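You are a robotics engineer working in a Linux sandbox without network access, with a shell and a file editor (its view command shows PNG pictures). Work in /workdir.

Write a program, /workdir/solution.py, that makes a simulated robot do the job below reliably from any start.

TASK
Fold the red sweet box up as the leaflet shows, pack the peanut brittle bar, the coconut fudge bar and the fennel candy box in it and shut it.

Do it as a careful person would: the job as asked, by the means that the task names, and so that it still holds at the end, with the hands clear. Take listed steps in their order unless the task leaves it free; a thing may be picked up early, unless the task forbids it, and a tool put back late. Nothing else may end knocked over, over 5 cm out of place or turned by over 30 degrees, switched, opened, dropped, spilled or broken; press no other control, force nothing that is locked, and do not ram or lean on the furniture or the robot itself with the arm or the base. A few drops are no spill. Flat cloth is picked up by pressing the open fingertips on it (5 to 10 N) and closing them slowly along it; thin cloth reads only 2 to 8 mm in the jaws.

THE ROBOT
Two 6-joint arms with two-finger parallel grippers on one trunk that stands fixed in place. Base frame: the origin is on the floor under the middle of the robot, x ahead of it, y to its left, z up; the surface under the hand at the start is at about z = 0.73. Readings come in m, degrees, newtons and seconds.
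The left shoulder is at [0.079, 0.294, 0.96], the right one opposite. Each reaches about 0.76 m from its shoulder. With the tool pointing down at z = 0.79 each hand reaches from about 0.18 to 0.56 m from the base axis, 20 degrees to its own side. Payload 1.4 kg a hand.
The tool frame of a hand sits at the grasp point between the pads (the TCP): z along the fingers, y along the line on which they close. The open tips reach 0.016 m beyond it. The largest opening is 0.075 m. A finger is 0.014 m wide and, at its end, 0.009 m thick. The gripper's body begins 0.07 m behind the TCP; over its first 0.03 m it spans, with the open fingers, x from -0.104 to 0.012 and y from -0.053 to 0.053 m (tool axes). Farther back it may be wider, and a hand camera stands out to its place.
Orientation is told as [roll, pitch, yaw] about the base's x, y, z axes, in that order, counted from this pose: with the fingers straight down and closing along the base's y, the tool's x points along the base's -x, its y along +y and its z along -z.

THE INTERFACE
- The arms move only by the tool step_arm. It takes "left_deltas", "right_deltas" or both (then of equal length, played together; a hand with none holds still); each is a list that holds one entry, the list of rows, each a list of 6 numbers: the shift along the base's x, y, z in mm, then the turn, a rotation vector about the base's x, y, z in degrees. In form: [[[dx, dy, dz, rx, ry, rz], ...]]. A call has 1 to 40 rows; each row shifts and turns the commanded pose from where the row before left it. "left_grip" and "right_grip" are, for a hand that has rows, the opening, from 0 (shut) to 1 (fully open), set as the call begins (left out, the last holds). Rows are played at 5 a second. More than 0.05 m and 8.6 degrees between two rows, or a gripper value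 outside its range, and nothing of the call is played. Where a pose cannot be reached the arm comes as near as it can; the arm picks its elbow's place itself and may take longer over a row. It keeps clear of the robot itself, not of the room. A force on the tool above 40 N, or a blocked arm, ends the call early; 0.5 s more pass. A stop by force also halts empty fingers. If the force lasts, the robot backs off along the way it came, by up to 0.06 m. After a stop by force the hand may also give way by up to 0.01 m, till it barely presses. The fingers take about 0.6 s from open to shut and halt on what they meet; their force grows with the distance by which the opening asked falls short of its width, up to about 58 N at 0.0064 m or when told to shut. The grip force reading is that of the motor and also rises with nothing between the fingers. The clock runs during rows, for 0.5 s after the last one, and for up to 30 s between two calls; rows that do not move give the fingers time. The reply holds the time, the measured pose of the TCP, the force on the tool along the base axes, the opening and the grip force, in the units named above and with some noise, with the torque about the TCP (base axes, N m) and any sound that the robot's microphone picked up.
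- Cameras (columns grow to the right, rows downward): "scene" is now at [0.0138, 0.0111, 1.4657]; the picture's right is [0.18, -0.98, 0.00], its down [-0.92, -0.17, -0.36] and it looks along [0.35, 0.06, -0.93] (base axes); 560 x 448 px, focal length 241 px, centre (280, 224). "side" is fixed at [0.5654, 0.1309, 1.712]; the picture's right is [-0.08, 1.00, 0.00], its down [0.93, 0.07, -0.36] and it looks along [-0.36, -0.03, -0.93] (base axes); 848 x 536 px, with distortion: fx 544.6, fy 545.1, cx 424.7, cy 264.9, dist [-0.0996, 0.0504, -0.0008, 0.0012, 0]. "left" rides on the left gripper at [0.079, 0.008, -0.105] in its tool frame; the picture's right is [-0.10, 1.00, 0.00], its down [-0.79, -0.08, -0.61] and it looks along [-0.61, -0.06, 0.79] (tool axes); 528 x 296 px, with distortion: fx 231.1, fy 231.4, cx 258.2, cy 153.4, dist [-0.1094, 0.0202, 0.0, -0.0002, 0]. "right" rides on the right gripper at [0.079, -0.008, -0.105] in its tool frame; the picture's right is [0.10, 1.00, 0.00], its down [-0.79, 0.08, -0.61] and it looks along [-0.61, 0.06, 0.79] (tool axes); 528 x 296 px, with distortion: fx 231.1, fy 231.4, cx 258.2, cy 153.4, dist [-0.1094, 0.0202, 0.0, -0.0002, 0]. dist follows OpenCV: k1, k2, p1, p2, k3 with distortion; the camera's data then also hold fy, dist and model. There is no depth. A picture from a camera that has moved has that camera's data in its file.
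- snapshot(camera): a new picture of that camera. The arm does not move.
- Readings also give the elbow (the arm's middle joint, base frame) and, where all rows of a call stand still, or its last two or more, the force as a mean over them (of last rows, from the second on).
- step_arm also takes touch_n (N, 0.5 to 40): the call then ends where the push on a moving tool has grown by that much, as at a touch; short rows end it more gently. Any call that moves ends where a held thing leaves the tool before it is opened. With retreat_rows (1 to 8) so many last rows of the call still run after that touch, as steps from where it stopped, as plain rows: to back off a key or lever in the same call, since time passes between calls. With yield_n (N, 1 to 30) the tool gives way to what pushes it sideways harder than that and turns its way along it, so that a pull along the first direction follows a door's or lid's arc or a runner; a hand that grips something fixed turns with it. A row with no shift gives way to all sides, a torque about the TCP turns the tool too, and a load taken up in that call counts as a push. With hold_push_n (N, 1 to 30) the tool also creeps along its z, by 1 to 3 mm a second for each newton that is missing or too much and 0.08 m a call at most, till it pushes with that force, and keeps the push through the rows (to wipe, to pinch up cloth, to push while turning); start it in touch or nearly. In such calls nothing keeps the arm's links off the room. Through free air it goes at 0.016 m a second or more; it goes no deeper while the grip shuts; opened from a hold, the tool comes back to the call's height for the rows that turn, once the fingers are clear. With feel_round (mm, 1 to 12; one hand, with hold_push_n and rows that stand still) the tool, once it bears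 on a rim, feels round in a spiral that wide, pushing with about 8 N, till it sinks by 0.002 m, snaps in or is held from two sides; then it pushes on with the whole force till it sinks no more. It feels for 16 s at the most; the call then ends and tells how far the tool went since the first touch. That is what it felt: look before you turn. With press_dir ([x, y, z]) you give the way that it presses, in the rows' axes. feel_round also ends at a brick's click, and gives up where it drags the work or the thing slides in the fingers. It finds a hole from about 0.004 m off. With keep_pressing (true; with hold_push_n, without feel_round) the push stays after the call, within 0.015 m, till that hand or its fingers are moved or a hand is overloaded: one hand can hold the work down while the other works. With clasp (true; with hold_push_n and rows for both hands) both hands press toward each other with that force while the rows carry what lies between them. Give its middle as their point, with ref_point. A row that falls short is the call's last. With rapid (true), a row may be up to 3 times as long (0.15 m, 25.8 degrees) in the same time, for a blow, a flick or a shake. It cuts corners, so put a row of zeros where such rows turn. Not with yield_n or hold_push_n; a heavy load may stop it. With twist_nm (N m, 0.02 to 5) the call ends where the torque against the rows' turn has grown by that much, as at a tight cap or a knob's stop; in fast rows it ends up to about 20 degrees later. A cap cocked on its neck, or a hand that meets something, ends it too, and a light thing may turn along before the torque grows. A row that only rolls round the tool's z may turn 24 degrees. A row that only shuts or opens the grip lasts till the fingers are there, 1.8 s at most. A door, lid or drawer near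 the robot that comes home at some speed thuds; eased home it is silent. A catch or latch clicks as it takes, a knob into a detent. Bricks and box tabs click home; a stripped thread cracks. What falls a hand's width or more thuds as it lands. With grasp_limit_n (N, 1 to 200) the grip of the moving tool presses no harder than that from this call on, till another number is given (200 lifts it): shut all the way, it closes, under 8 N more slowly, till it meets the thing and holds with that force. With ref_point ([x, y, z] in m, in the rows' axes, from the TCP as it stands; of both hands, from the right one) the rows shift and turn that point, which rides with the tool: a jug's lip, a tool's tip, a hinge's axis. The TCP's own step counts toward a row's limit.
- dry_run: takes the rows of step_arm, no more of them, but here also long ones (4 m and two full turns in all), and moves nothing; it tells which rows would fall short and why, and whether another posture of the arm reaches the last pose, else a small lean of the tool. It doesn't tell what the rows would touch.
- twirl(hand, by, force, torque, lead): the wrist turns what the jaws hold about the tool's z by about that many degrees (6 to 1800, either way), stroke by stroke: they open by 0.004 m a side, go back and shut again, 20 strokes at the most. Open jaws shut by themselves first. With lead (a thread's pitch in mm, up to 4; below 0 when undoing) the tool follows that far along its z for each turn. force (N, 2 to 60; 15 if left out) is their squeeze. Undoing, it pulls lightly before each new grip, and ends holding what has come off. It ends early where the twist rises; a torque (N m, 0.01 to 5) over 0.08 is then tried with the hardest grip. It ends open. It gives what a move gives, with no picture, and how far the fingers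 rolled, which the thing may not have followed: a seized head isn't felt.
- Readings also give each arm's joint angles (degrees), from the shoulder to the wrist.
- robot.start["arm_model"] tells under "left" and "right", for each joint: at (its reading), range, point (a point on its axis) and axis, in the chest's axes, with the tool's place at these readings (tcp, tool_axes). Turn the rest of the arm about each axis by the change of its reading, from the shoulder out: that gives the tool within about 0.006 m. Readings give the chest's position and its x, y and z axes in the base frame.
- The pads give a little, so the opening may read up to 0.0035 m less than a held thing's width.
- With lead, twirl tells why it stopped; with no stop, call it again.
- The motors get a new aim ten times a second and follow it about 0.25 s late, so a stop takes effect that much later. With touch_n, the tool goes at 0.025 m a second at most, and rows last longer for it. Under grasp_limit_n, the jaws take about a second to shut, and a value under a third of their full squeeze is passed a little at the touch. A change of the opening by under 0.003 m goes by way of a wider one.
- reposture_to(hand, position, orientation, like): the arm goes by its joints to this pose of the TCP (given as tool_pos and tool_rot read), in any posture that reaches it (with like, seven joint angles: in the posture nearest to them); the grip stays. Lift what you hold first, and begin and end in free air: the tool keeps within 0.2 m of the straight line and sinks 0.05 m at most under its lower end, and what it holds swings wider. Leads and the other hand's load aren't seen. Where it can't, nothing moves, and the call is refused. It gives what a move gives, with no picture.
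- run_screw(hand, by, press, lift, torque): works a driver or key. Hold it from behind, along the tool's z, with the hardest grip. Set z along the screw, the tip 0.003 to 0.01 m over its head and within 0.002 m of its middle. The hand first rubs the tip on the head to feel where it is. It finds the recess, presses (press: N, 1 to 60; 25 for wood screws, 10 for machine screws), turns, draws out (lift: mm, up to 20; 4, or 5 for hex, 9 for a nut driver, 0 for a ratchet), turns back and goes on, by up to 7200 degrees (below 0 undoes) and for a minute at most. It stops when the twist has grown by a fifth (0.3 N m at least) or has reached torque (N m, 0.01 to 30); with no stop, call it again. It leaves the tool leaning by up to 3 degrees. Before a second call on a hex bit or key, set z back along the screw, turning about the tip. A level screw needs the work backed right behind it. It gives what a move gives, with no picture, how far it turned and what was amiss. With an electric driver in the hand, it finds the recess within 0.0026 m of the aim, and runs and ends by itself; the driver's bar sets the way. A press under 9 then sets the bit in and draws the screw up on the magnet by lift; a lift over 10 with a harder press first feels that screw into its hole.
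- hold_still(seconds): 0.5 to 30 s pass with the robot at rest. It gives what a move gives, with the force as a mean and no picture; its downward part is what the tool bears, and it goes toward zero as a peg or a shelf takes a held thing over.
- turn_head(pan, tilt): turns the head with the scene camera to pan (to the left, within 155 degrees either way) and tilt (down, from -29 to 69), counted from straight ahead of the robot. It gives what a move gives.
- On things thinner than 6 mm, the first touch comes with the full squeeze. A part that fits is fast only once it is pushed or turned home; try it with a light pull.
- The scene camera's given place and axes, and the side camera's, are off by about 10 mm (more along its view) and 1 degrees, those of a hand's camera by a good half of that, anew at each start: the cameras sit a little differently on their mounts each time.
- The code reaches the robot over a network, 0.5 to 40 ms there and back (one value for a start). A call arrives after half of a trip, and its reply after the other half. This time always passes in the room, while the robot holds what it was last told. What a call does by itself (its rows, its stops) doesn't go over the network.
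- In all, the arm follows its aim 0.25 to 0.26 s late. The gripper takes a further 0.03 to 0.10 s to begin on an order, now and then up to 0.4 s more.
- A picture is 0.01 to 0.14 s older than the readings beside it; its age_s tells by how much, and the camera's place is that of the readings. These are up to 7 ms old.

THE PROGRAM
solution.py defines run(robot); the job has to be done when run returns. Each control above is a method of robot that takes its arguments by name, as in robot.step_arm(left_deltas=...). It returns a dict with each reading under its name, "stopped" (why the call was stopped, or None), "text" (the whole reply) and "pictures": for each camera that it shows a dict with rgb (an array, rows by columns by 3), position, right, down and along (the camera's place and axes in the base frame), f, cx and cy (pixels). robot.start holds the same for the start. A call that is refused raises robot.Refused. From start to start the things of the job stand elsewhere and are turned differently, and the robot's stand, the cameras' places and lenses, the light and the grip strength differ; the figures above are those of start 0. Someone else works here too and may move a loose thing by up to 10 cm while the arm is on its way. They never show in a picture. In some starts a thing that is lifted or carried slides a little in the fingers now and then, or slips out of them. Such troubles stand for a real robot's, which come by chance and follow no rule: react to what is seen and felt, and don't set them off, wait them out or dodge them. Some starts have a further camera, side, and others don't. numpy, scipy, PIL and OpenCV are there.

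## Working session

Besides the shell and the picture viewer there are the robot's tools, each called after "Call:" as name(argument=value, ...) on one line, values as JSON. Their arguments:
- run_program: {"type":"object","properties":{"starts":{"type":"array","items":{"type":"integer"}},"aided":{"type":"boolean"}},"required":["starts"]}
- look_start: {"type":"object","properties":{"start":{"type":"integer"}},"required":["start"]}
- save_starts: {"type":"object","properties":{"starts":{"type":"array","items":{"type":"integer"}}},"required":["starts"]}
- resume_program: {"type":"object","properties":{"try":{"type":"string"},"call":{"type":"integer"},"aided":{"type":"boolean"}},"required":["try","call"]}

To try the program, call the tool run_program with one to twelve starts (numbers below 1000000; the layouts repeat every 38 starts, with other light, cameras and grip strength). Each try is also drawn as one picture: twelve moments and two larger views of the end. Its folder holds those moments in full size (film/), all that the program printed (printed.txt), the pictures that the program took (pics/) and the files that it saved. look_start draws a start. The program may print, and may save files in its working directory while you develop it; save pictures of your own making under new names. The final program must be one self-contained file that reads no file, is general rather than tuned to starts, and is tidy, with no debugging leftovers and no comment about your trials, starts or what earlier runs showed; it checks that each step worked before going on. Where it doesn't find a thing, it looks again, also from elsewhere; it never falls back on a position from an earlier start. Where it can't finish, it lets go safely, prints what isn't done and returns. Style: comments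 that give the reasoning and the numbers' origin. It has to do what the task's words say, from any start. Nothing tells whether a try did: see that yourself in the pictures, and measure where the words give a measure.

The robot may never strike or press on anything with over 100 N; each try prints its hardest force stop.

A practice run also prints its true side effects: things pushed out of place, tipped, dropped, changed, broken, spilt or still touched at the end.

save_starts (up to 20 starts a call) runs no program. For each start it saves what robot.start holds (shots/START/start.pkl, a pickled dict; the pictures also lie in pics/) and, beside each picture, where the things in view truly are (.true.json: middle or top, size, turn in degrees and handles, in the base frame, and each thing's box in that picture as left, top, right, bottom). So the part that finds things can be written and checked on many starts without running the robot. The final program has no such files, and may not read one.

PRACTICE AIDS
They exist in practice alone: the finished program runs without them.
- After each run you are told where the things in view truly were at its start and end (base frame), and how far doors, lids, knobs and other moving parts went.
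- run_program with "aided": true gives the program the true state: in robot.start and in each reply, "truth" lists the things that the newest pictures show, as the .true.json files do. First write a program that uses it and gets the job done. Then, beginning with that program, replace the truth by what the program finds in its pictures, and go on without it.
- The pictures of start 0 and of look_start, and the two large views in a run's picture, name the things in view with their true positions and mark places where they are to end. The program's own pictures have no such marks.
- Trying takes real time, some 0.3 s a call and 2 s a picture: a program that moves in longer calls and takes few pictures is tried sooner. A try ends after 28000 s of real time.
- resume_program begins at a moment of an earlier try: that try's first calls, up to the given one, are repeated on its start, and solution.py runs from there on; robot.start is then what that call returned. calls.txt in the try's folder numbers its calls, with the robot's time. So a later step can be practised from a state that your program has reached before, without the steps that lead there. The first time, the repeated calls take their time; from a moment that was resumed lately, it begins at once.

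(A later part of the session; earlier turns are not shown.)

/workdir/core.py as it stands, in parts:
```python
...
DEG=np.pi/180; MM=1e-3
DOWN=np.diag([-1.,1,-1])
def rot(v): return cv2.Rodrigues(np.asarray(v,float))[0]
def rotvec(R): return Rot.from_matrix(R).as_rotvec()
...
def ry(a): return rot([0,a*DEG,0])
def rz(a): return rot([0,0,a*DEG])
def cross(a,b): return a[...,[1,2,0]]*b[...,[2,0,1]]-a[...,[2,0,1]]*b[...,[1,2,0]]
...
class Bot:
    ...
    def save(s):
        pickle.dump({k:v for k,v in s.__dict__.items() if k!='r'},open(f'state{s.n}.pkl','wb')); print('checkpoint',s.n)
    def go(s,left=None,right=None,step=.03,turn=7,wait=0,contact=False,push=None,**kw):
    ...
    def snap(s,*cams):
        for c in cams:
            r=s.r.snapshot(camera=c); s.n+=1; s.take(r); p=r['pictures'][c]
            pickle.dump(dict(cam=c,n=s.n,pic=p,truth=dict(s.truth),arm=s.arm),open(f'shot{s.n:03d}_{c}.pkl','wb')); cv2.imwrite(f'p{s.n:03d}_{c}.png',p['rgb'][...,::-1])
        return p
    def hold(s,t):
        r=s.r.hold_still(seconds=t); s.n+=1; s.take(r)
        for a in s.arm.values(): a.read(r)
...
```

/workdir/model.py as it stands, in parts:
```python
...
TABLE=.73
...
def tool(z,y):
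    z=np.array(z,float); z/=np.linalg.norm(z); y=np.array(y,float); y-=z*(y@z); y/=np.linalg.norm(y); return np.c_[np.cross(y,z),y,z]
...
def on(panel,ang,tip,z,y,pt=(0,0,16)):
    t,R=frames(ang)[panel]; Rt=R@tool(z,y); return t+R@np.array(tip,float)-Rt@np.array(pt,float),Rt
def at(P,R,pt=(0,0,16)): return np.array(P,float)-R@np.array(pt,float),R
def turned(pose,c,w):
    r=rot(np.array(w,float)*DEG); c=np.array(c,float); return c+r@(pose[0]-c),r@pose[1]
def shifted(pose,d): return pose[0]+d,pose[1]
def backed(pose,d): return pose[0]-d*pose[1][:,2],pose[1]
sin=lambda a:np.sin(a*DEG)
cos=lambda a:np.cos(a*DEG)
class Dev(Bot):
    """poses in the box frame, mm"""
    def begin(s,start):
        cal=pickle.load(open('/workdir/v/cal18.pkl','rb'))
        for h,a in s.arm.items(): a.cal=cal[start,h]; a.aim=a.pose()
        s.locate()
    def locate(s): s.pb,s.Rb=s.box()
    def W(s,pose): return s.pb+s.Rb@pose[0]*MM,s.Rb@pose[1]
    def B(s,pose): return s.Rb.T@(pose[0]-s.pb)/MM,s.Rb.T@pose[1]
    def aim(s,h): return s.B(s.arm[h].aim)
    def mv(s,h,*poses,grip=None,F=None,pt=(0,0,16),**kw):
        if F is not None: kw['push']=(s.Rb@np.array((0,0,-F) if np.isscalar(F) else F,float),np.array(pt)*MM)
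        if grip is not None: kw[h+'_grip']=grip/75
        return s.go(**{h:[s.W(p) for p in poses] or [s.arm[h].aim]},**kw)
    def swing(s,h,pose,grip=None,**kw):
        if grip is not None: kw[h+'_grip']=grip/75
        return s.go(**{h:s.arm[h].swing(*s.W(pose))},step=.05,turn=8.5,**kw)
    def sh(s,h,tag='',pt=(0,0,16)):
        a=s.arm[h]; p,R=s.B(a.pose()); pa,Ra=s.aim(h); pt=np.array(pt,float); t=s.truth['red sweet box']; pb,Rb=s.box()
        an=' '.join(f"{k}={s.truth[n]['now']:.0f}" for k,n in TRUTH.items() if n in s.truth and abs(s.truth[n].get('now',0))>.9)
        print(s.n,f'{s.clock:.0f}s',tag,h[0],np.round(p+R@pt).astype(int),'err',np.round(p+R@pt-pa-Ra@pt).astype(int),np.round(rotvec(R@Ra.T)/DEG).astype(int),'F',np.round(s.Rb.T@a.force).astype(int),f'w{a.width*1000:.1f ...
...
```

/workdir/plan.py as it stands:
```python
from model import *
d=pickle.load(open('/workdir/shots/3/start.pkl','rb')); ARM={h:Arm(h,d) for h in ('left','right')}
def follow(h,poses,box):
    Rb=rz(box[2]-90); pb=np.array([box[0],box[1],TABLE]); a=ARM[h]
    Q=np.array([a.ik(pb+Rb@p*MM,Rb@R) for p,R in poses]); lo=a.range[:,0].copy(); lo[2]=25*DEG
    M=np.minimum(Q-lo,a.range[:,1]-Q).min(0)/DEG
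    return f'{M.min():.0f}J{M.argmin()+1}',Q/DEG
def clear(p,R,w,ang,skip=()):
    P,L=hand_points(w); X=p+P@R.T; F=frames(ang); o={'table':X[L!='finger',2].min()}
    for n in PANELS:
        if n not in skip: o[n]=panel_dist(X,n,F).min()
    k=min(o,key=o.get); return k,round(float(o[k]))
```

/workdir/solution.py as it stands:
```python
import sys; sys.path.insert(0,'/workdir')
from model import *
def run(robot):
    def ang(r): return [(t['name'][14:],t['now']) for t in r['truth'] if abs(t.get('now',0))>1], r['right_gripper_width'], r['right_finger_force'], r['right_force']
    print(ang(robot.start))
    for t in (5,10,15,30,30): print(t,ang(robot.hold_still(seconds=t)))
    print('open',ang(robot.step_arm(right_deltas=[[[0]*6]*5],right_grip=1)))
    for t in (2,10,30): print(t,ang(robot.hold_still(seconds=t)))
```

Call:
resume_program(try="runs/027_start3", call=8, aided=true)

```text
start 3: the program ran to its end; ended at 154 s after 9 calls; force stops 0; side effects: sweet box is still touched; picture: runs/029_start3/film.png
truly, at the start (base frame, m): red sweet box middle [0.414, -0.085, 0.731], turned -94.0 degrees; peanut brittle bar middle [0.222, 0.152, 0.738], turned 72.0 degrees; red sweet box inside top [0.418, -0.085, 0.733], turned -94.0 degrees; coconut fudge bar middle [0.377, 0.342, 0.738], turned -89.0 degrees; fennel candy box middle [0.375, 0.215, 0.739], turned -135.0 degrees; red sweet box front wall middle [0.323, -0.079, 0.731], turned to 0.0 degrees (shut 90.0, open 0.0); red sweet box right front ear middle [0.316, -0.195, 0.731], turned to -0.0 degrees (shut 90.0, open 0.0); red sweet box left front ear middle [0.332, 0.037, 0.731], turned to -0.0 degrees (shut 90.0, open 0.0); red sweet box right outer wall middle [0.405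, -0.211, 0.731], turned to -0.0 degrees (shut 90.0, open 0.0); red sweet box left outer wall middle [0.422, 0.041, 0.731], turned to -0.0 degrees (shut 90.0, open 0.0); red sweet box right wall top middle [0.403, -0.246, 0.731], turned to 0.0 degrees (shut 90.0, open 0.0); red sweet box back wall middle [0.505, -0.091, 0.731], turned to -0.0 degrees (shut 90.0, open 0.0); red sweet box left wall top middle [0.425, 0.077, 0.731], turned to 0.0 degrees (shut 90.0, open 0.0); red sweet box right inner wall middle [0.4, -0.282, 0.731], turned to 0.0 degrees (shut 90.0, open 0.0); red sweet box right back ear middle [0.496, -0.207, 0.731], turned to 0.0 degrees (shut 90.0, open 0.0); red sweet box left back ear middle [0.512, 0.025, 0.731], turned to 0.0 degrees (shut 90.0, open 0.0)
truly, at the end (base frame, m): red sweet box middle [0.4, -0.086, 0.732], turned -95.0 degrees; peanut brittle bar middle [0.222, 0.152, 0.738], turned 72.0 degrees; red sweet box inside top [0.404, -0.086, 0.733], turned -95.0 degrees; coconut fudge bar middle [0.377, 0.342, 0.738], turned -89.0 degrees; fennel candy box middle [0.375, 0.215, 0.739], turned -135.0 degrees; red sweet box front wall middle [0.309, -0.078, 0.732], turned to 0.3 degrees (shut 90.0, open 0.0); red sweet box right front ear middle [0.3, -0.194, 0.732], turned to 0.0 degrees (shut 90.0, open 0.0); red sweet box right outer wall middle [0.389, -0.211, 0.732], turned to 0.1 degrees (shut 90.0, open 0.0); red sweet box right wall top middle [0.386, -0.247, 0.732], turned to -0.0 degrees (shut 90.0, open 0.0); red sweet box right inner wall middle [0.383, -0.282, 0.732], turned to -0.0 degrees (shut 90.0, open 0.0); red sweet box left front ear middle [0.32, 0.038, 0.732], turned to -0.0 degrees (shut 90.0, open 0.0);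 red sweet box back wall middle [0.491, -0.093, 0.732], turned to -0.0 degrees (shut 90.0, open 0.0); red sweet box right back ear middle [0.48, -0.209, 0.732], turned to 0.0 degrees (shut 90.0, open 0.0); red sweet box left outer wall middle [0.41, 0.04, 0.732], turned to 0.0 degrees (shut 90.0, open 0.0); red sweet box left wall top middle [0.413, 0.076, 0.732], turned to -0.1 degrees (shut 90.0, open 0.0); red sweet box left back ear middle [0.499, 0.023, 0.732], turned to -0.0 degrees (shut 90.0, open 0.0)
truly, parts that move: red sweet box front wall turns from 90 (shut) to 0 (open) degrees: 0 at the start, 0 to 0.3 on the way, 0.3 at the end; red sweet box right front ear turns from 90 (shut) to 0 (open) degrees: -0 at the start, -0 to -0 on the way, 0 at the end; red sweet box left front ear turns from 90 (shut) to 0 (open) degrees: -0 at the start, -0 to -0 on the way, -0 at the end; red sweet box right outer wall turns from 90 (shut) to 0 (open) degrees: -0 at the start, -0 to 0.1 on the way, 0.1 at the end; red sweet box left outer wall turns from 90 (shut) to 0 (open) degrees: -0 at the start, -0 to 0.1 on the way, 0 at the end; red sweet box right wall top turns from 90 (shut) to 0 (open) degrees: 0 at the start, 0 to 0 on the way, -0 at the end; red sweet box back wall turns from 90 (shut) to 0 (open) degrees: -0 at the start, -0 to -0 on the way, -0 at the end; red sweet box left wall top turns from 90 (shut) to 0 (open) degrees: 0 at the start, -0.1 to 0 on the way, -0.1 at the end
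([], 0.0, 12.0, [0.2, 0.7, 11.4])
5 ([], 0.0, 11.7, [-1.4, 1.2, 9.9])
10 ([], 0.0, 12.6, [-0.4, 1.3, 11.0])
15 ([], 0.0, 12.3, [0.2, 0.4, 10.6])
30 ([], 0.0, 11.8, [0.5, -0.5, 11.1])
30 ([], 0.0, 11.6, [1.4, 0.0, 11.0])
open ([], 0.0742, 0.0, [1.1, 1.0, 16.5])
2 ([], 0.0742, 0.1, [-0.1, 0.9, 16.1])
10 ([], 0.0742, 0.0, [0.4, 0.8, 16.7])
30 ([], 0.0742, 0.0, [1.4, 0.8, 16.6])
```

Call:
resume_program(try="runs/018_start3", call=22, aided=true)

```text
start 3: the program ran to its end; ended at 179 s after 9 calls; force stops 0; side effects: sweet box front is still touched; sweet box right front ear is still touched; picture: runs/030_start3/film.png
truly, at the start (base frame, m): red sweet box middle [0.414, -0.085, 0.731], turned -94.0 degrees; peanut brittle bar middle [0.222, 0.152, 0.738], turned 72.0 degrees; red sweet box inside top [0.418, -0.085, 0.733], turned -94.0 degrees; coconut fudge bar middle [0.377, 0.342, 0.738], turned -89.0 degrees; fennel candy box middle [0.375, 0.215, 0.739], turned -135.0 degrees; red sweet box front wall middle [0.323, -0.079, 0.731], turned to 0.0 degrees (shut 90.0, open 0.0); red sweet box right front ear middle [0.316, -0.195, 0.731], turned to -0.0 degrees (shut 90.0, open 0.0); red sweet box left front ear middle [0.332, 0.037, 0.731], turned to -0.0 degrees (shut 90.0, open 0.0); red sweet box right outer wall middle [0.405, -0.211, 0.731], turned to -0.0 degrees (shut 90.0, open 0.0); red sweet box left outer wall middle [0.422, 0.041, 0.731], turned to -0.0 degrees (shut 90.0, open 0.0); red sweet box right wall top middle [0.403, -0.246, 0.731], turned to 0.0 degrees (shut 90.0, open 0.0); red sweet box back wall middle [0.505, -0.091, 0.731], turned to -0.0 degrees (shut 90.0, open 0.0); red sweet box left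 wall top middle [0.425, 0.077, 0.731], turned to 0.0 degrees (shut 90.0, open 0.0); red sweet box right inner wall middle [0.4, -0.282, 0.731], turned to 0.0 degrees (shut 90.0, open 0.0); red sweet box right back ear middle [0.496, -0.207, 0.731], turned to 0.0 degrees (shut 90.0, open 0.0); red sweet box left back ear middle [0.512, 0.025, 0.731], turned to 0.0 degrees (shut 90.0, open 0.0)
truly, at the end (base frame, m): red sweet box middle [0.415, -0.092, 0.732], turned -93.0 degrees; peanut brittle bar middle [0.222, 0.152, 0.738], turned 72.0 degrees; red sweet box inside top [0.419, -0.093, 0.733], turned -93.0 degrees; coconut fudge bar middle [0.377, 0.342, 0.738], turned -89.0 degrees; fennel candy box middle [0.375, 0.215, 0.739], turned -135.0 degrees; red sweet box right front ear middle [0.319, -0.194, 0.751], turned to 48.7 degrees (shut 90.0, open 0.0); red sweet box left front ear middle [0.332, 0.029, 0.732], turned to 0.1 degrees (shut 90.0, open 0.0); red sweet box front wall middle [0.324, -0.087, 0.731], turned to 0.0 degrees (shut 90.0, open 0.0); red sweet box left outer wall middle [0.423, 0.033, 0.732], turned to 0.0 degrees (shut 90.0, open 0.0); red sweet box right outer wall middle [0.408, -0.218, 0.732], turned to -0.0 degrees (shut 90.0, open 0.0); red sweet box left wall top middle [0.425, 0.069, 0.732], turned to -0.0 degrees (shut 90.0, open 0.0); red sweet box right wall top middle [0.406, -0.254, 0.732], turned to -0.0 degrees (shut 90.0, open 0.0); red sweet box left inner wall middle [0.427, 0.104, 0.732], turned to -0.0 degrees (shut 90.0, open 0.0); red sweet box right inner wall middle [0.404, -0.289, 0.732], turned to -0.0 degrees (shut 90.0, open 0.0); red sweet box left back ear middle [0.512, 0.018, 0.732], turned to 0.1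 degrees (shut 90.0, open 0.0); red sweet box right back ear middle [0.498, -0.214, 0.732], turned to -0.0 degrees (shut 90.0, open 0.0)
truly, parts that move: red sweet box front wall turns from 90 (shut) to 0 (open) degrees: 0 at the start, 0 to 0 on the way, 0 at the end; red sweet box right front ear turns from 90 (shut) to 0 (open) degrees: -0 at the start, -0 to 86.1 on the way, 48.7 at the end; red sweet box left front ear turns from 90 (shut) to 0 (open) degrees: -0 at the start, -0 to 0.1 on the way, 0.1 at the end; red sweet box right outer wall turns from 90 (shut) to 0 (open) degrees: -0 at the start, -0 to -0 on the way, -0 at the end; red sweet box left outer wall turns from 90 (shut) to 0 (open) degrees: -0 at the start, -0 to 0.1 on the way, 0 at the end; red sweet box right wall top turns from 90 (shut) to 0 (open) degrees: 0 at the start, 0 to 0 on the way, -0 at the end; red sweet box back wall turns from 90 (shut) to 0 (open) degrees: -0 at the start, -0 to -0 on the way, -0 at the end; red sweet box left wall top turns from 90 (shut) to 0 (open) degrees: 0 at the start, 0 to 0 on the way, -0 at the end
([('right front ear', 49.1)], 0.075, 0.4, [-2.3, 0.3, 1.6])
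5 ([('right front ear', 48.9)], 0.075, 0.2, [-0.9, -0.6, 1.9])
10 ([('right front ear', 48.8)], 0.075, 0.2, [-0.5, 0.1, 2.2])
15 ([('right front ear', 48.7)], 0.075, 0.3, [-0.9, -0.5, 1.4])
30 ([('right front ear', 48.7)], 0.075, 0.4, [-0.4, 0.4, 1.6])
30 ([('right front ear', 48.7)], 0.075, 0.0, [-0.5, 0.2, 0.7])
open ([('right front ear', 48.7)], 0.075, 0.8, [0.1, -0.7, 0.5])
2 ([('right front ear', 48.7)], 0.075, 0.3, [-0.6, -0.1, 1.3])
10 ([('right front ear', 48.7)], 0.075, 0.3, [-0.2, -1.3, 0.7])
30 ([('right front ear', 48.7)], 0.075, 0.7, [-0.7, -0.3, 0.3])
```

```bash
cd /workdir; cat runs/018_start3/solution.py; ls runs/018_start3 runs/017_start3; cat runs/017_start3/solution.py | head -30
```

```text
import sys; sys.path.insert(0,'/workdir')
from core import *
def run(robot):
    b=Bot(robot); C=pickle.load(open('/workdir/v/cal18.pkl','rb'))
    for h,a in b.arm.items(): a.cal=C[3,h]; a.aim=a.pose()
    pb,Rb=b.box()
    def T(P,R,pt): R=Rb@R; return pb+Rb@np.array(P)*MM-R@np.array(pt)*MM,R
    D=rz(90)@DOWN   # tool y along box -x, gusset towards +y
    A=(0,-37.5,16); B=(0,37.5+5,16); r=b.arm['right']; Y=-85
    b.go(right=T((149,Y,30),ry(6)@D,A),left=T((-75,-90,30),ry(-35)@D,(0,0,16)),left_grip=0); b.go(right=T((149,Y,5),ry(6)@D,A),step=.008); b.show('right','',A)
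    b.go(right=T((149,Y,-5),ry(6)@D,A),left=T((-75,-90,-15),ry(-35)@D,(0,0,16)),step=.006,contact=True); b.show('right','',A)
    b.go(right=T((147,Y,-25),ry(3)@D,A),step=.004,turn=1,contact=True); b.show('right','',A); b.show('right','',B)
    b.go(right=r.aim,contact=True,right_grip=0,grasp_limit_n=10,wait=3); b.show('right','',(0,-r.width*500,16)); print(r.squeeze)
    x=145.3-r.width*1000-5
    for a in (0,8,16,24,30):
        if r.width<.04: break
        b.go(right=T((x,Y,-22),ry(-a)@D,(0,r.width*500+5,16)),turn=2,contact=True); b.show('right',a,(0,-r.width*500,16))
    b.go(right=T((x,Y,0),ry(-30)@D,(0,r.width*500+5,16)),contact=True);  b.show('right')
    b.go(right=r.aim,contact=True,right_grip=1,wait=3); b.show('right')
    E=ry(12)@D
    b.go(right=[T((160,Y,50),E,A),T((160,Y,4),E,A)],step=.015); b.show('right'); b.snap('side');b.show('right'); b.save()
    b.go(right=T((138,Y,3),E,A),step=.005,contact=True); b.show('right','',A)
    for a in (20,35,50):
        b.go(right=T((90+50*np.cos(a*DEG),Y,55*np.sin(a*DEG)-6-.2*a),E,A),step=.005,contact=True); b.show('right',a,A)
    def arc(a,r=38): return T((91.4+r*np.cos(a*DEG),Y,2+r*np.sin(a*DEG)+max(0,a-90)*.02),E,A)
    last=60
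    for a in (70,90,110,130,150,170,185):
        b.go(right=[arc(t) for t in np.arange(last,a+1,5)],step=.008,contact=True); b.show('right',a,A)
        if a==150: b.snap('side')
        last=a*.45-15; b.go(right=[arc(t) for t in np.arange(a,last,-10)]+[arc(last)],step=.01,contact=True); b.show('right',a,A)
    for i in range(3): b.go(right=r.aim,contact=True,wait=25); b.show('right')
    b.snap('side'); b.save()
runs/017_start3:
calls.txt
film
film.png
printed.txt
solution.py

runs/018_start3:
calls.txt
film
film.png
p014_side.png
p028_side.png
p037_side.png
pics
printed.txt
shot014_side.pkl
shot028_side.pkl
shot037_side.pkl
solution.py
state14.pkl
state37.pkl
def run(robot):
    print(robot.start['text'][:1500])
    print({k:v for k,v in robot.start.items() if k not in('text','truth','pictures','arm_model')})
```

```bash
cd /workdir; cat > solution.py <<'E'
import sys; sys.path.insert(0,'/workdir')
from model import *
def run(robot):
    def ang(r): return [(t['name'][14:],t['now']) for t in r['truth'] if abs(t.get('now',0))>1], r['right_force']
    print(ang(robot.start))
    for t in (30,30,30): print(t,ang(robot.hold_still(seconds=t)))
    print('open',ang(robot.step_arm(right_deltas=[[[0,-10,0,0,0,0]]*6])))
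    for t in (2,10): print(t,ang(robot.hold_still(seconds=t)))
    for k in range(6):
        a=ang(robot.step_arm(right_deltas=[[[0,20,0,0,0,0]]*3+[[0]*6]]))
        print(k,a,ang(robot.step_arm(right_deltas=[[[0,-20,0,0,0,0]]*3+[[0]*6]])))
E
```

```text
(no output)
```

Call:
resume_program(try="runs/018_start3", call=23, aided=true)

```text
start 3: the program ran to its end; ended at 168 s after 18 calls; force stops 0; side effects: sweet box front is still touched; picture: runs/031_start3/film.png
truly, at the start (base frame, m): red sweet box middle [0.414, -0.085, 0.731], turned -94.0 degrees; peanut brittle bar middle [0.222, 0.152, 0.738], turned 72.0 degrees; red sweet box inside top [0.418, -0.085, 0.733], turned -94.0 degrees; coconut fudge bar middle [0.377, 0.342, 0.738], turned -89.0 degrees; fennel candy box middle [0.375, 0.215, 0.739], turned -135.0 degrees; red sweet box front wall middle [0.323, -0.079, 0.731], turned to 0.0 degrees (shut 90.0, open 0.0); red sweet box right front ear middle [0.316, -0.195, 0.731], turned to -0.0 degrees (shut 90.0, open 0.0); red sweet box left front ear middle [0.332, 0.037, 0.731], turned to -0.0 degrees (shut 90.0, open 0.0); red sweet box right outer wall middle [0.405, -0.211, 0.731], turned to -0.0 degrees (shut 90.0, open 0.0); red sweet box left outer wall middle [0.422, 0.041, 0.731], turned to -0.0 degrees (shut 90.0, open 0.0); red sweet box right wall top middle [0.403, -0.246, 0.731], turned to 0.0 degrees (shut 90.0, open 0.0); red sweet box back wall middle [0.505, -0.091, 0.731], turned to -0.0 degrees (shut 90.0, open 0.0); red sweet box left wall top middle [0.425, 0.077, 0.731], turned to 0.0 degrees (shut 90.0, open 0.0); red sweet box right inner wall middle [0.4, -0.282, 0.731], turned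 to 0.0 degrees (shut 90.0, open 0.0); red sweet box right back ear middle [0.496, -0.207, 0.731], turned to 0.0 degrees (shut 90.0, open 0.0); red sweet box left back ear middle [0.512, 0.025, 0.731], turned to 0.0 degrees (shut 90.0, open 0.0)
truly, at the end (base frame, m): red sweet box middle [0.416, -0.092, 0.732], turned -93.0 degrees; peanut brittle bar middle [0.222, 0.152, 0.738], turned 72.0 degrees; red sweet box inside top [0.42, -0.092, 0.733], turned -93.0 degrees; coconut fudge bar middle [0.377, 0.342, 0.738], turned -89.0 degrees; fennel candy box middle [0.375, 0.215, 0.739], turned -135.0 degrees; red sweet box right front ear middle [0.32, -0.186, 0.756], turned to 70.1 degrees (shut 90.0, open 0.0); red sweet box left front ear middle [0.332, 0.029, 0.732], turned to 0.1 degrees (shut 90.0, open 0.0); red sweet box front wall middle [0.325, -0.087, 0.731], turned to 0.0 degrees (shut 90.0, open 0.0); red sweet box left outer wall middle [0.422, 0.034, 0.732], turned to 0.0 degrees (shut 90.0, open 0.0); red sweet box right outer wall middle [0.409, -0.218, 0.732], turned to -0.0 degrees (shut 90.0, open 0.0); red sweet box left wall top middle [0.424, 0.07, 0.732], turned to -0.0 degrees (shut 90.0, open 0.0); red sweet box right wall top middle [0.407, -0.254, 0.732], turned to -0.0 degrees (shut 90.0, open 0.0); red sweet box left inner wall middle [0.426, 0.105, 0.732], turned to -0.0 degrees (shut 90.0, open 0.0); red sweet box right inner wall middle [0.405, -0.289, 0.732], turned to -0.0 degrees (shut 90.0, open 0.0); red sweet box left back ear middle [0.512, 0.019, 0.732], turned to 0.1 degrees (shut 90.0, open 0.0); red sweet box right back ear middle [0.5, -0.213, 0.732], turned to -0.0 degrees (shut 90.0, open 0.0)
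truly, parts that move: red sweet box front wall turns from 90 (shut) to 0 (open) degrees: 0 at the start, 0 to 0 on the way, 0 at the end; red sweet box right front ear turns from 90 (shut) to 0 (open) degrees: -0 at the start, -0 to 119.9 on the way, 70.1 at the end; red sweet box left front ear turns from 90 (shut) to 0 (open) degrees: -0 at the start, -0 to 0.1 on the way, 0.1 at the end; red sweet box right outer wall turns from 90 (shut) to 0 (open) degrees: -0 at the start, -0 to -0 on the way, -0 at the end; red sweet box left outer wall turns from 90 (shut) to 0 (open) degrees: -0 at the start, -0 to 0.1 on the way, 0 at the end; red sweet box right wall top turns from 90 (shut) to 0 (open) degrees: 0 at the start, 0 to 0 on the way, -0 at the end; red sweet box back wall turns from 90 (shut) to 0 (open) degrees: -0 at the start, -0 to -0 on the way, -0 at the end; red sweet box left wall top turns from 90 (shut) to 0 (open) degrees: 0 at the start, 0 to 0 on the way, -0 at the end
([('right front ear', 113.3)], [-4.9, -3.9, 0.9])
30 ([('right front ear', 116.1)], [-0.6, -1.3, 1.0])
30 ([('right front ear', 117.4)], [-1.1, -1.4, 1.2])
30 ([('right front ear', 118.3)], [-0.4, -1.1, 0.2])
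open ([('right front ear', 69.8)], [2.0, 0.7, -0.8])
2 ([('right front ear', 69.8)], [2.3, 1.6, -1.1])
10 ([('right front ear', 69.8)], [2.8, 0.9, -0.9])
0 ([('right front ear', 117.0)], [-3.5, -2.6, 1.0]) ([('right front ear', 69.8)], [2.6, 0.7, -1.2])
1 ([('right front ear', 117.5)], [-2.9, -2.5, 0.2]) ([('right front ear', 69.8)], [2.9, 0.6, -1.5])
2 ([('right front ear', 119.2)], [-2.3, -2.1, 0.3]) ([('right front ear', 69.9)], [3.1, 1.9, -1.6])
3 ([('right front ear', 119.9)], [-2.3, -1.5, 1.2]) ([('right front ear', 70.1)], [3.1, 0.8, -0.3])
4 ([('right front ear', 118.0)], [-2.8, -2.8, 1.4]) ([('right front ear', 70.1)], [3.3, 0.7, -1.4])
5 ([('right front ear', 118.7)], [-2.5, -2.7, 0.4]) ([('right front ear', 70.1)], [1.9, 1.7, -1.0])
```

```bash
cd /workdir
cat > feas.py <<'E'
from plan import *
LO=np.array([-148,-88,25,-88,2,-118.]); HI=np.array([173,118,175,88,178,118.])
def ikv(h,p,R):
    sg=1 if h=='right' else -1; x,y,z=R[...,0],R[...,1],R[...,2]; w=p-.044*x-.1663*z-(.06,-.3*sg,.96); b=np.arctan2(w[...,1],w[...,0]); o=0*b
    r=np.stack([np.cos(b),np.sin(b),o],-1); l=np.stack([-np.sin(b),np.cos(b),o],-1); dot=lambda a,b:(a*b).sum(-1)
    th=np.arctan2(dot(z,r),z[...,2])%(2*np.pi); e1=np.cos(th)[...,None]*r-np.stack([o,o,np.sin(th)],-1); u0=np.hypot(w[...,0],w[...,1])-.02-.074*np.sin(th); u1=w[...,2]-.074*np.cos(th)
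    a,f=.264,np.hypot(.06,.245); c=(u0*u0+u1*u1-a*a-f*f)/(2*a*f); e=np.arccos(np.clip(c,-1,1)); q2=np.arctan2(u0,u1)-np.arctan2(f*np.sin(e),a+f*np.cos(e)); q3=e+np.arctan2(.06,.245)
    return np.stack([sg*b,q2,np.where(c<1,q3,-c),th-q2-q3,np.arccos(np.clip(sg*dot(z,l),-1,1)),sg*np.arctan2(-dot(e1,y),dot(e1,x))],-1)/DEG
SPH=np.array([(-45,0,-85,58),(-45,0,-125,52),(-44,0,-166,52),(75,0,-115,28),(0,0,5,12),(-25,0,-40,35)],float)*MM
def beam(p,R):
    c=p[...,None,:]+np.einsum('...ij,kj->...ki',R,SPH[:,:3]); e=np.maximum((-1,-.42,.825)-c,c-(.165,.42,.9))
    return (np.linalg.norm(np.maximum(e,0),axis=-1)+np.minimum(e.max(-1),0)-SPH[:,3]).min(-1)/MM
def score(h,poses,X,Y,D):
    X,Y,D=np.broadcast_arrays(*[np.asarray(v,float) for v in (X,Y,D)]); a=(D-90)*DEG; o=0*a
    Rb=np.stack([np.stack([np.cos(a),-np.sin(a),o],-1),np.stack([np.sin(a),np.cos(a),o],-1),np.stack([o,o,o+1],-1)],-2); pb=np.stack([X,Y,o+TABLE],-1); M=[]
    for p,R in poses:
        P=pb+Rb@(p*MM); Rw=Rb@R; q=ikv(h,P,Rw); M.append(np.concatenate([np.minimum(q-LO,HI-q),beam(P,Rw)[...,None]/2],-1))
    M=np.min(M,0); return M.min(-1),M.argmin(-1)
def table(h,poses,xs=(.32,.36,.40,.44,.48),ys=(-.2,-.1,0),ds=(-60,-45,-30,-15,0,15,30),tag=''):
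    print(tag,h,'| cols: dir',ds,'for y',ys)
    for x in xs:
        s=f'{x:.2f}'
        for y in ys:
            m,k=score(h,poses,x,y,np.array(ds)); s+=' |'+''.join(f'{a:3.0f}' if a>=1 else '  '+'abcdefB'[b] for a,b in zip(m,k))
        print(s)
def pinch(panel,ang,tip,pitch,flip=1,s=(0,1),out=(1,0)):
    """hand in the panel's plane; s = in-plane direction to the free edge, leaning by pitch toward out"""
    z=-(cos(pitch)*np.array([*s,0.])+sin(pitch)*np.array([*out,0.]))
    return on(panel,ang,(*tip,1.5),z,(0,0,flip))
E
cat > t21.py <<'E'
from feas import *
for fl in (1,-1):
    p,R=pinch('bearR',{'back':90},(125,94),30,fl); print('flip',fl,'camera dir',np.round(R[:,0],2))
for pitch in (30,40):
  for th in (48,90,135):
    ps=pinch('bearR',{'back':th},(125,94),pitch,-1)
    if ps[1][0,0]>0: ps=pinch('bearR',{'back':th},(125,94),pitch,1)
    table('right',[ps],tag=f'ear pitch {pitch} th {th} {clear(*ps,3,{"back":th,"front":87},("bearR",))}')
E
python3 t21.py
```

```text
flip 1 camera dir [ 0.87 -0.   -0.5 ]
flip -1 camera dir [-0.87  0.    0.5 ]
ear pitch 30 th 48 ('wingR', 17) right | cols: dir (-60, -45, -30, -15, 0, 15, 30) for y (-0.2, -0.1, 0)
0.32 |  B 19 18  3  d  c  c |  B 10 19 16  d  c  c |  f  f  f 12  5  c  c
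0.36 |  8 23 12  d  c  c  c |  f  5 17  8  d  c  c |  f  f  f 12  d  c  c
0.40 |  9 19  6  d  c  c  c |  f  2 15  d  c  c  c |  f  f  f 10  c  c  c
0.44 |  3 16  d  c  c  c  c |  f  f 13  c  c  c  c |  f  f  f  d  c  c  c
0.48 |  f 13  c  c  c  c  c |  f  f  7  c  c  c  c |  f  f  f  c  c  c  c
ear pitch 30 th 90 ('wingR', 17) right | cols: dir (-60, -45, -30, -15, 0, 15, 30) for y (-0.2, -0.1, 0)
0.32 |  B  B 16 48 44 31 18 |  f  B 11 26 39 43 27 |  B  f  f  f 19 33 32
0.36 |  B  3 32 44 39 24  7 |  f  f  8 24 38 36 17 |  f  f  f  2 20 35 21
0.40 |  f 12 27 41 34 15  c |  f  f  6 23 37 28  c |  f  f  f  3 20 35  c
0.44 |  f  7 24 38 27  c  c |  f  f  4 21 36 16  c |  f  f  f  4 21 23  c
0.48 |  f  3 21 35 16  c  c |  f  f  3 20 32  c  c |  f  f  f  5 22  c  c
ear pitch 30 th 135 ('outerR', 14) right | cols: dir (-60, -45, -30, -15, 0, 15, 30) for y (-0.2, -0.1, 0)
0.32 |  B  b  B  B 24 36 36 |  B  f  d  d 15 33 37 |  B  f  B  d 11 28 44
0.36 |  b  d  B  9 37 36 36 |  B  B  d  6 23 42 38 |  B  f  f  1 20 35 44
0.40 |  d  d  1 25 41 37 36 |  f  f  d 16 32 43 38 |  f  f  f  5 21 36 43
0.44 |  f  d 16 33 42 38 36 |  f  f  5 22 37 43 38 |  f  f  f  7 22 36 43
0.48 |  f  4 21 36 43 38 25 |  f  f  6 21 36 43 38 |  f  f  f  8 22 37 43
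ear pitch 40 th 48 ('table', 10) right | cols: dir (-60, -45, -30, -15, 0, 15, 30) for y (-0.2, -0.1, 0)
0.32 |  B 14 19  4  d  c  c |  B  9 22 19  d  c  c |  f  f  f 13 10  c  c
0.36 |  B 27 15  d  c  c  c |  f  6 19 13  d  c  c |  f  f  f 12  d  c  c
0.40 | 10 22 10  d  c  c  c |  f  f 16  4  c  c  c |  f  f  f 12  c  c  c
0.44 |  2 17  3  c  c  c  c |  f  f 14  d  c  c  c |  f  f  f  9  c  c  c
0.48 |  f 13  d  c  c  c  c |  f  f 12  c  c  c  c |  f  f  f  c  c  c  c
ear pitch 40 th 90 ('wingR', 27) right | cols: dir (-60, -45, -30, -15, 0, 15, 30) for y (-0.2, -0.1, 0)
0.32 |  B  B 16 48 37 22  6 |  b  B  8 32 45 37 18 |  B  f  f  3 22 38 26
0.36 |  B  B 33 50 33 14  c |  f  f 12 29 43 30  5 |  f  f  f  4 23 39 13
0.40 |  B 16 33 46 27  2  c |  f  f  9 27 42 20  c |  f  f  f  5 23 33  c
0.44 |  f 10 28 43 19  c  c |  f  f  6 25 38  3  c |  f  f  f  5 24 17  c
0.48 |  f  5 24 39  5  c  c |  f  f  5 23 29  c  c |  f  f  f  6 24  c  c
ear pitch 40 th 135 ('table', 7) right | cols: dir (-60, -45, -30, -15, 0, 15, 30) for y (-0.2, -0.1, 0)
0.32 |  B  d  B  B 28 31 33 |  B  b  d  B 23 32 31 |  B  f  d  d 12 35 34
0.36 |  b  d  B 18 31 31 33 |  f  d  d 11 31 33 31 |  B  f  d  d 23 40 34
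0.40 |  b  d  3 33 32 31 28 |  f  d  d 20 39 33 31 |  f  f  d  6 24 40 34
0.44 |  d  d 21 38 33 31 13 |  f  d  d 25 40 33 31 |  f  f  f 10 24 40 34
0.48 |  d  d 24 40 34 31  c |  f  f  9 24 40 34 19 |  f  f  f 10 25 40 33
```

```bash
cd /workdir; cat > t21.py <<'E'
from feas import *
ds=(-75,-60,-45,-30,-15,0)
for pitch in (10,30):
  for X in (-40,50):
    f=lambda th:pinch('front',{'front':th},(X,-59-28),pitch,-1,(0,-1))
    print('camera dir',np.round(f(90)[1][:,0],2),[clear(*f(t),3,{'front':t,'back':21},('front',)) for t in (50,147)])
    for th in (50,147): table('right',[f(th)],ds=ds,xs=(.36,.42,.48),tag=f'front pitch {pitch} X {X} th {th}')
for ph in (0,20):
    R=tool((-sin(ph),0,-cos(ph)),(0,-1,0)); p0=at((45,-52,3),R,(0,-37.5,16))
    table('right',[turned(p0,(0,-52,3),(-t,0,0)) for t in (-6,20,48)],ds=ds,xs=(.36,.42,.48),tag=f'front straddle {ph} cam {np.round(R[:,0],1)}')
    p0=at((113,52,3),R,(0,37.5,16))
    table('right',[turned(p0,(0,52,3),(t,0,0)) for t in (-6,20,55)],ds=ds,xs=(.36,.42,.48),tag=f'notch straddle {ph}')
E
python3 t21.py
```

```text
camera dir [ 0.98  0.   -0.17] [('fearL', 20), ('base', 4)]
front pitch 10 X -40 th 50 right | cols: dir (-75, -60, -45, -30, -15, 0) for y (-0.2, -0.1, 0)
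0.36 | 34 21 10  B  B  B |  4 21 10  B  B  B |  c  c 10  B  B  B
0.42 | 29 47 40 29 13  3 |  c 24 40 29 13  3 |  c  c  c 29 13  3
0.48 | 14 47 50 55 40 27 |  c  c 43 51 43 33 |  c  c  c 30 43 33
front pitch 10 X -40 th 147 right | cols: dir (-75, -60, -45, -30, -15, 0) for y (-0.2, -0.1, 0)
0.36 | 31 32 13  d  d  d | 32 30 26  2  c  c | 38 32 31  c  c  c
0.42 | 31 17  d  c  c  c | 32 31  c  c  c  c | 36 31  c  c  c  c
0.48 | 25  c  c  c  c  c | 31  c  c  c  c  c | 27  c  c  c  c  c
camera dir [ 0.98  0.   -0.17] [('base', 25), ('base', 4)]
front pitch 10 X 50 th 50 right | cols: dir (-75, -60, -45, -30, -15, 0) for y (-0.2, -0.1, 0)
0.36 |  B  B  B  B  B  B |  B  B  B  B  B  B |  c  B  B  B  B  B
0.42 | 23 12  8  7  1  3 | 16 12  8  7  1  3 |  c  8  8  7  1  3
0.48 | 37 42 38 33 22 18 |  8 38 38 37 31 29 |  c  c 38 37 31 33
front pitch 10 X 50 th 147 right | cols: dir (-75, -60, -45, -30, -15, 0) for y (-0.2, -0.1, 0)
0.36 | 21 36 19  6  d  d | 21 31 34 13  d  d | 21 32 31 18  d  c
0.42 | 31 27  7  d  d  c | 31 31 19  d  c  c | 37 31 31  d  c  c
0.48 | 31 14  d  c  c  c | 31 31  d  c  c  c | 35 31  c  c  c  c
camera dir [ 0.87  0.   -0.5 ] [('fearR', 22), ('base', 3)]
front pitch 30 X -40 th 50 right | cols: dir (-75, -60, -45, -30, -15, 0) for y (-0.2, -0.1, 0)
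0.36 | 24 14  B  B  B  B | 24 14  B  B  B  B |  c 14  B  B  B  B
0.42 | 41 43 29 15  7  5 | 40 42 29 15  7  5 |  c 26 29 15  7  5
0.48 | 43 49 49 36 25 20 | 26 44 51 45 37 32 |  c  c 47 45 37 35
front pitch 30 X -40 th 147 right | cols: dir (-75, -60, -45, -30, -15, 0) for y (-0.2, -0.1, 0)
0.36 | 30 26 27 22  5  d | 41 32 27 27 14  d | 38 41 31 27 23  c
0.42 | 31 26 28  6  d  c | 40 31 26 24  c  c | 50 38 30 26  c  c
0.48 | 31 26 16  c  c  c | 39 30 26  c  c  c | 47 36 26  c  c  c
camera dir [ 0.87  0.   -0.5 ] [('fearR', 10), ('base', 3)]
front pitch 30 X 50 th 50 right | cols: dir (-75, -60, -45, -30, -15, 0) for y (-0.2, -0.1, 0)
0.36 |  B  B  B  B  B  B |  B  B  B  B  B  B |  B  B  B  B  B  B
0.42 | 11  5  B  B  B  4 | 11  5  B  B  B  5 | 11  5  B  B  B  5
0.48 | 41 34 27 16 13 17 | 40 34 27 22 22 21 |  c 34 27 22 25 33
front pitch 30 X 50 th 147 right | cols: dir (-75, -60, -45, -30, -15, 0) for y (-0.2, -0.1, 0)
0.36 |  9 18 32 18  3  d |  9 18 26 30 12  d |  9 18 30 26 23  d
0.42 | 28 26 29  6  d  c | 34 29 26 23  d  c | 32 37 28 27  1  c
0.48 | 29 26 18  d  c  c | 38 28 26  4  c  c | 45 35 27 21  c  c
front straddle 0 cam [1. 0. 0.] right | cols: dir (-75, -60, -45, -30, -15, 0) for y (-0.2, -0.1, 0)
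0.36 | 12  6  5  9 11  8 | 12  6  5  9 10  3 | 12  6  5  9  3  d
0.42 | 41 30 16  5  d  d | 39 36 21  6  d  d | 10 28 23  d  c  c
0.48 | 37 16  d  d  c  c | 29 25  2  c  c  c |  c  c  c  c  c  c
notch straddle 0 right | cols: dir (-75, -60, -45, -30, -15, 0) for y (-0.2, -0.1, 0)
0.36 |  B  B  5 15 14 14 |  B  B  5 22 25 24 |  B  B  5 22 26 32
0.42 | 18 24 33 28 27 27 | 18 24 34 40 34 27 |  d 20 33 35 27  7
0.48 | 34 34 38 29 20  c | 20 33 35 28 13  c |  d 19 33 18  c  c
front straddle 20 cam [ 0.9  0.  -0.3] right | cols: dir (-75, -60, -45, -30, -15, 0) for y (-0.2, -0.1, 0)
0.36 |  B  B  B  B 11  9 |  B  B  B  B 11 12 |  B  B  B  B 11 11
0.42 | 23 19 22 20  7  d | 23 19 22 30 12  d | 23 19 22 30 15  d
0.48 | 39 37 28  7  d  c | 45 39 37 17  d  c | 37 43 38 24  c  c
notch straddle 20 right | cols: dir (-75, -60, -45, -30, -15, 0) for y (-0.2, -0.1, 0)
0.36 |  B  B  B  d  d 15 |  B  B  B  4  8 12 |  B  B  B  4 16 23
0.42 |  3 13 14 11 17 23 |  3 13 26 23 21 25 |  3 13 26 34 34 32
0.48 | 32 31 27 25 28  c | 31 34 38 34 31  c | 28 31 38 49 29  c
```

```bash
cd /workdir; cat >> model.py <<'E'
def pinch(panel,ang,tip,pitch,flip=1,s=(0,1),out=(1,0)):
    z=-(cos(pitch)*np.array([*s,0.])+sin(pitch)*np.array([*out,0.]))
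    return on(panel,ang,(*tip,1.5),z,(0,0,flip))
def drag(b,goal,pts,N=7):
    d0=np.arctan2(b.Rb[1,0],b.Rb[0,0])/DEG; p0=b.pb.copy(); g=np.array([*goal[:2],TABLE]); dd=(goal[2]-90-d0+180)%360-180
    def pose(h,t,z):
        P,R=pts[h]; Rb=rz(d0+dd*t); p,R=at((*P,z),R); return p0+(g-p0)*t+Rb@p*MM,Rb@R
    b.go(**{h:b.arm[h].swing(*pose(h,0,35)) for h in pts},step=.05,turn=8.5,left_grip=0,right_grip=0)
    b.go(**{h:pose(h,0,4) for h in pts},step=.01); b.go(**{h:pose(h,0,3) for h in pts},push=(np.array([0,0,-N]),np.array([0,0,.016])))
    b.go(**{h:[pose(h,t,3) for t in np.linspace(0,1,12)[1:]] for h in pts},step=.015)
    b.go(**{h:pose(h,1,40) for h in pts},push=(np.zeros(3),np.zeros(3)),step=.012); b.locate()
def straddle(b,h,E,n,pitch,flipx,T,G=14,N=18,hold=2,gap=4,tag=''):
    """E: point of the edge, n: outward normal (box frame)"""
    n=np.array([*n,0.]); up=np.array([0,0,1.]); ax=np.cross(n,up); sg=flipx
    R=tool(-up,sg*n); R=R@ry(pitch); lean=lambda t:rot(ax*t*DEG)@R; xo=5*np.sign(-pitch) if pitch else 0
    A=(xo,sg*37.5,16); P=np.array([*E,0.])+n*gap; W=lambda:b.arm[h].width*1000
    b.swing(h,at(P+30*up,lean(-6),A),grip=75); b.mv(h,at(P+8*up,lean(-6),A),at(P+2*up,lean(-6),A),step=.006)
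    b.mv(h,at(P,lean(-6),A),F=3,pt=A); b.sh(h,'land',A)
    b.mv(h,at(P,lean(-2.3),A),F=13,pt=(xo,-8*sg,16))
    b.mv(h,grip=0,grasp_limit_n=8,wait=5); b.sh(h,'shut',A); w=W()
    if w<55: return False
    Bp=(xo,-sg*(w/2+9),16); p,Rn=b.B(b.arm[h].pose()); Q=p+Rn@Bp; Q[2]=3
    b.mv(h,at(Q,lean(4),Bp),at(Q,lean(8),Bp),F=N,pt=Bp,turn=4)
    b.mv(h,*[at(Q,lean(t),Bp) for t in np.arange(14,T+1,6)],grip=0,grasp_limit_n=G,turn=7); b.sh(h,'tilt',Bp)
    if hold: b.hold(hold); b.sh(h,'held',Bp)
    b.mv(h,backed(b.aim(h),8),F=0,grip=75,step=.008); b.mv(h,backed(b.aim(h),40),step=.02); b.mv(h,shifted(b.aim(h),(0,0,50))); b.sh(h,'free'); b.locate()
    return True
E
cat > solution.py <<'E'
import sys; sys.path.insert(0,'/workdir')
from model import *
@guard
def run(robot):
    b=Dev(robot); b.begin(3); h='right'
    drag(b,(.43,-.13,-40),{'left':((-125,-30),tool((0,sin(20),-cos(20)),(-1,0,0))),'right':((190,20),tool((0,0,-1),(-1,0,0)))}); b.sh(h,'dragged'); print(b.pb,rotvec(b.Rb)/DEG)
    b.go(left=b.arm['left'].swing(np.array([.3,.33,.92]),DOWN),step=.05,turn=8.5); b.save()
    straddle(b,h,(113,120.5),(0,1),0,-1,50); b.save()
    straddle(b,h,(40,-124),(0,-1),-15,1,50); b.save(); b.snap('side')
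E
python3 - <<'E'
from model import *
for n,sg,p in (((0,1,0),-1,0),((0,-1,0),1,-15)):
    R=tool((0,0,-1),sg*np.array(n))@ry(p); print(R.T, np.cross(n,(0,0,1)), rot(np.cross(n,(0,0,1))*30*DEG)@R[:,2])
E
```

```text
[[ 1.  0.  0.]
 [ 0. -1.  0.]
 [ 0.  0. -1.]] [1 0 0] [ 0.    0.5  -0.87]
[[ 0.97  0.   -0.26]
 [ 0.   -1.    0.  ]
 [-0.26  0.   -0.97]] [-1  0  0] [-0.26 -0.48 -0.84]
```

Call:
run_program(starts=[3], aided=true)

```text
start 3: the program ran to its end; ended at 49 s after 29 calls; force stops 0; side effects: none; picture: runs/032_start3/film.png
truly, at the start (base frame, m): red sweet box middle [0.414, -0.085, 0.731], turned -94.0 degrees; peanut brittle bar middle [0.222, 0.152, 0.738], turned 72.0 degrees; red sweet box inside top [0.418, -0.085, 0.733], turned -94.0 degrees; coconut fudge bar middle [0.377, 0.342, 0.738], turned -89.0 degrees; fennel candy box middle [0.375, 0.215, 0.739], turned -135.0 degrees; red sweet box front wall middle [0.323, -0.079, 0.731], turned to 0.0 degrees (shut 90.0, open 0.0); red sweet box right front ear middle [0.316, -0.195, 0.731], turned to -0.0 degrees (shut 90.0, open 0.0); red sweet box left front ear middle [0.332, 0.037, 0.731], turned to -0.0 degrees (shut 90.0, open 0.0); red sweet box right outer wall middle [0.405, -0.211, 0.731], turned to -0.0 degrees (shut 90.0, open 0.0); red sweet box left outer wall middle [0.422, 0.041, 0.731], turned to -0.0 degrees (shut 90.0, open 0.0); red sweet box right wall top middle [0.403, -0.246, 0.731], turned to 0.0 degrees (shut 90.0, open 0.0); red sweet box back wall middle [0.505, -0.091, 0.731], turned to -0.0 degrees (shut 90.0, open 0.0); red sweet box left wall top middle [0.425, 0.077, 0.731], turned to 0.0 degrees (shut 90.0, open 0.0); red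 sweet box right inner wall middle [0.4, -0.282, 0.731], turned to 0.0 degrees (shut 90.0, open 0.0); red sweet box right back ear middle [0.496, -0.207, 0.731], turned to 0.0 degrees (shut 90.0, open 0.0); red sweet box left back ear middle [0.512, 0.025, 0.731], turned to 0.0 degrees (shut 90.0, open 0.0)
truly, at the end (base frame, m): red sweet box middle [0.425, -0.109, 0.732], turned -107.0 degrees; peanut brittle bar middle [0.222, 0.152, 0.738], turned 72.0 degrees; red sweet box inside top [0.428, -0.11, 0.733], turned -107.0 degrees; coconut fudge bar middle [0.377, 0.342, 0.738], turned -89.0 degrees; fennel candy box middle [0.375, 0.215, 0.739], turned -135.0 degrees; red sweet box back wall middle [0.512, -0.136, 0.734], turned to 4.0 degrees (shut 90.0, open 0.0); red sweet box front wall middle [0.341, -0.083, 0.746], turned to 26.4 degrees (shut 90.0, open 0.0); red sweet box right outer wall middle [0.387, -0.229, 0.732], turned to 0.0 degrees (shut 90.0, open 0.0); red sweet box right back ear middle [0.476, -0.246, 0.734], turned to 0.1 degrees (shut 90.0, open 0.0); red sweet box right front ear middle [0.307, -0.194, 0.746], turned to 0.2 degrees (shut 90.0, open 0.0); red sweet box right wall top middle [0.377, -0.263, 0.732], turned to 0.5 degrees (shut 90.0, open 0.0); red sweet box left outer wall middle [0.462, 0.012, 0.732], turned to 0.0 degrees (shut 90.0, open 0.0); red sweet box left back ear middle [0.545, -0.024, 0.734], turned to 0.1 degrees (shut 90.0, open 0.0); red sweet box left front ear middle [0.376, 0.028, 0.746], turned to 0.1 degrees (shut 90.0, open 0.0); red sweet box right inner wall middle [0.366, -0.297, 0.732], turned to 0.1 degrees (shut 90.0, open 0.0); red sweet box lid middle [0.598, -0.162, 0.739], turned to -0.7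 degrees (shut 90.0, open 0.0)
truly, parts that move: red sweet box front wall turns from 90 (shut) to 0 (open) degrees: 0 at the start, 0 to 54.4 on the way, 26.4 at the end; red sweet box right front ear turns from 90 (shut) to 0 (open) degrees: -0 at the start, -0 to 0.2 on the way, 0.2 at the end; red sweet box left front ear turns from 90 (shut) to 0 (open) degrees: -0 at the start, -0 to 0.1 on the way, 0.1 at the end; red sweet box right outer wall turns from 90 (shut) to 0 (open) degrees: -0 at the start, -0 to 0.1 on the way, 0 at the end; red sweet box left outer wall turns from 90 (shut) to 0 (open) degrees: -0 at the start, -0.2 to -0 on the way, 0 at the end; red sweet box right wall top turns from 90 (shut) to 0 (open) degrees: 0 at the start, -0.1 to 0.6 on the way, 0.5 at the end; red sweet box back wall turns from 90 (shut) to 0 (open) degrees: -0 at the start, -0 to 9 on the way, 4 at the end; red sweet box left wall top turns from 90 (shut) to 0 (open) degrees: 0 at the start, 0 to 1.3 on the way, 0.3 at the end
5 10s dragged r [203 -43  41] err [1 3 1] [0 0 0] F [ 1  0 -1] w0.2/45  | box [0 0 2] 0.0 0
[ 0.43 -0.11  0.73] [  -0.     -0.   -106.85]
checkpoint 6
9 20s land r [114 123   0] err [ 1 -1  0] [0 0 0] F [ 2 -5  4] w74.8/0  | box [0 0 2] 0.0 0
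11 23s shut r [112 125   0] err [-1  0  0] [ 0 -1  0] F [-1  3 12] w69.8/9  | box [0 0 2] 0.0 0
13 26s tilt r [113  35 -10] err [  2  -9 -13] [-1 -1  1] F [-3 -2 14] w40.9/0 back=2 | box [-1  2  2] 0.5 0
14 29s held r [113  23 -24] err [  2 -20 -27] [-4 -1  2] F [-2  0 10] w0.0/46 back=3 | box [2 2 2] 1.2 0
17 32s free r [110  37 119] err [-2  2  2] [0 0 0] F [ 0  1 -3] w74.8/0 back=3 | box [-1 -4  2] -1.2 0
checkpoint 17
20 37s land r [  42 -128    1] err [2 0 1] [0 0 0] F [2 0 8] w74.5/0 back=3 | box [0 0 2] 0.0 0
22 40s shut r [  42 -127    0] err [2 1 0] [-1 -1  0] F [ 0 -2 18] w68.3/10 back=3 | box [ 0 -1  1] 0.0 0
24 43s tilt r [ 43 -54  -4] err [ 2 -7 -7] [-2  0 -1] F [-1 -2 15] w54.9/12 front=54 back=3 | box [ 0 -1  1] 0.0 0
25 46s held r [ 43 -54  -4] err [ 2 -7 -7] [-2  0 -1] F [ 0 -1 15] w54.9/13 front=54 back=3 | box [ 0 -1  1] 0.0 0
   ik right 12.8 [ 14.  65.  61.  88.  52. -63.]
   ik right 33.1 [ 14.  62.  59.  88.  52. -63.]
   ik right 57.0 [ 14.  60.  57.  88.  52. -63.]
28 49s free r [24  5 88] err [-25  43 -28] [12  7  0] F [-4  7 -3] w75.1/0 front=26 back=4 | box [1 3 2] 0.7 0
checkpoint 28
```

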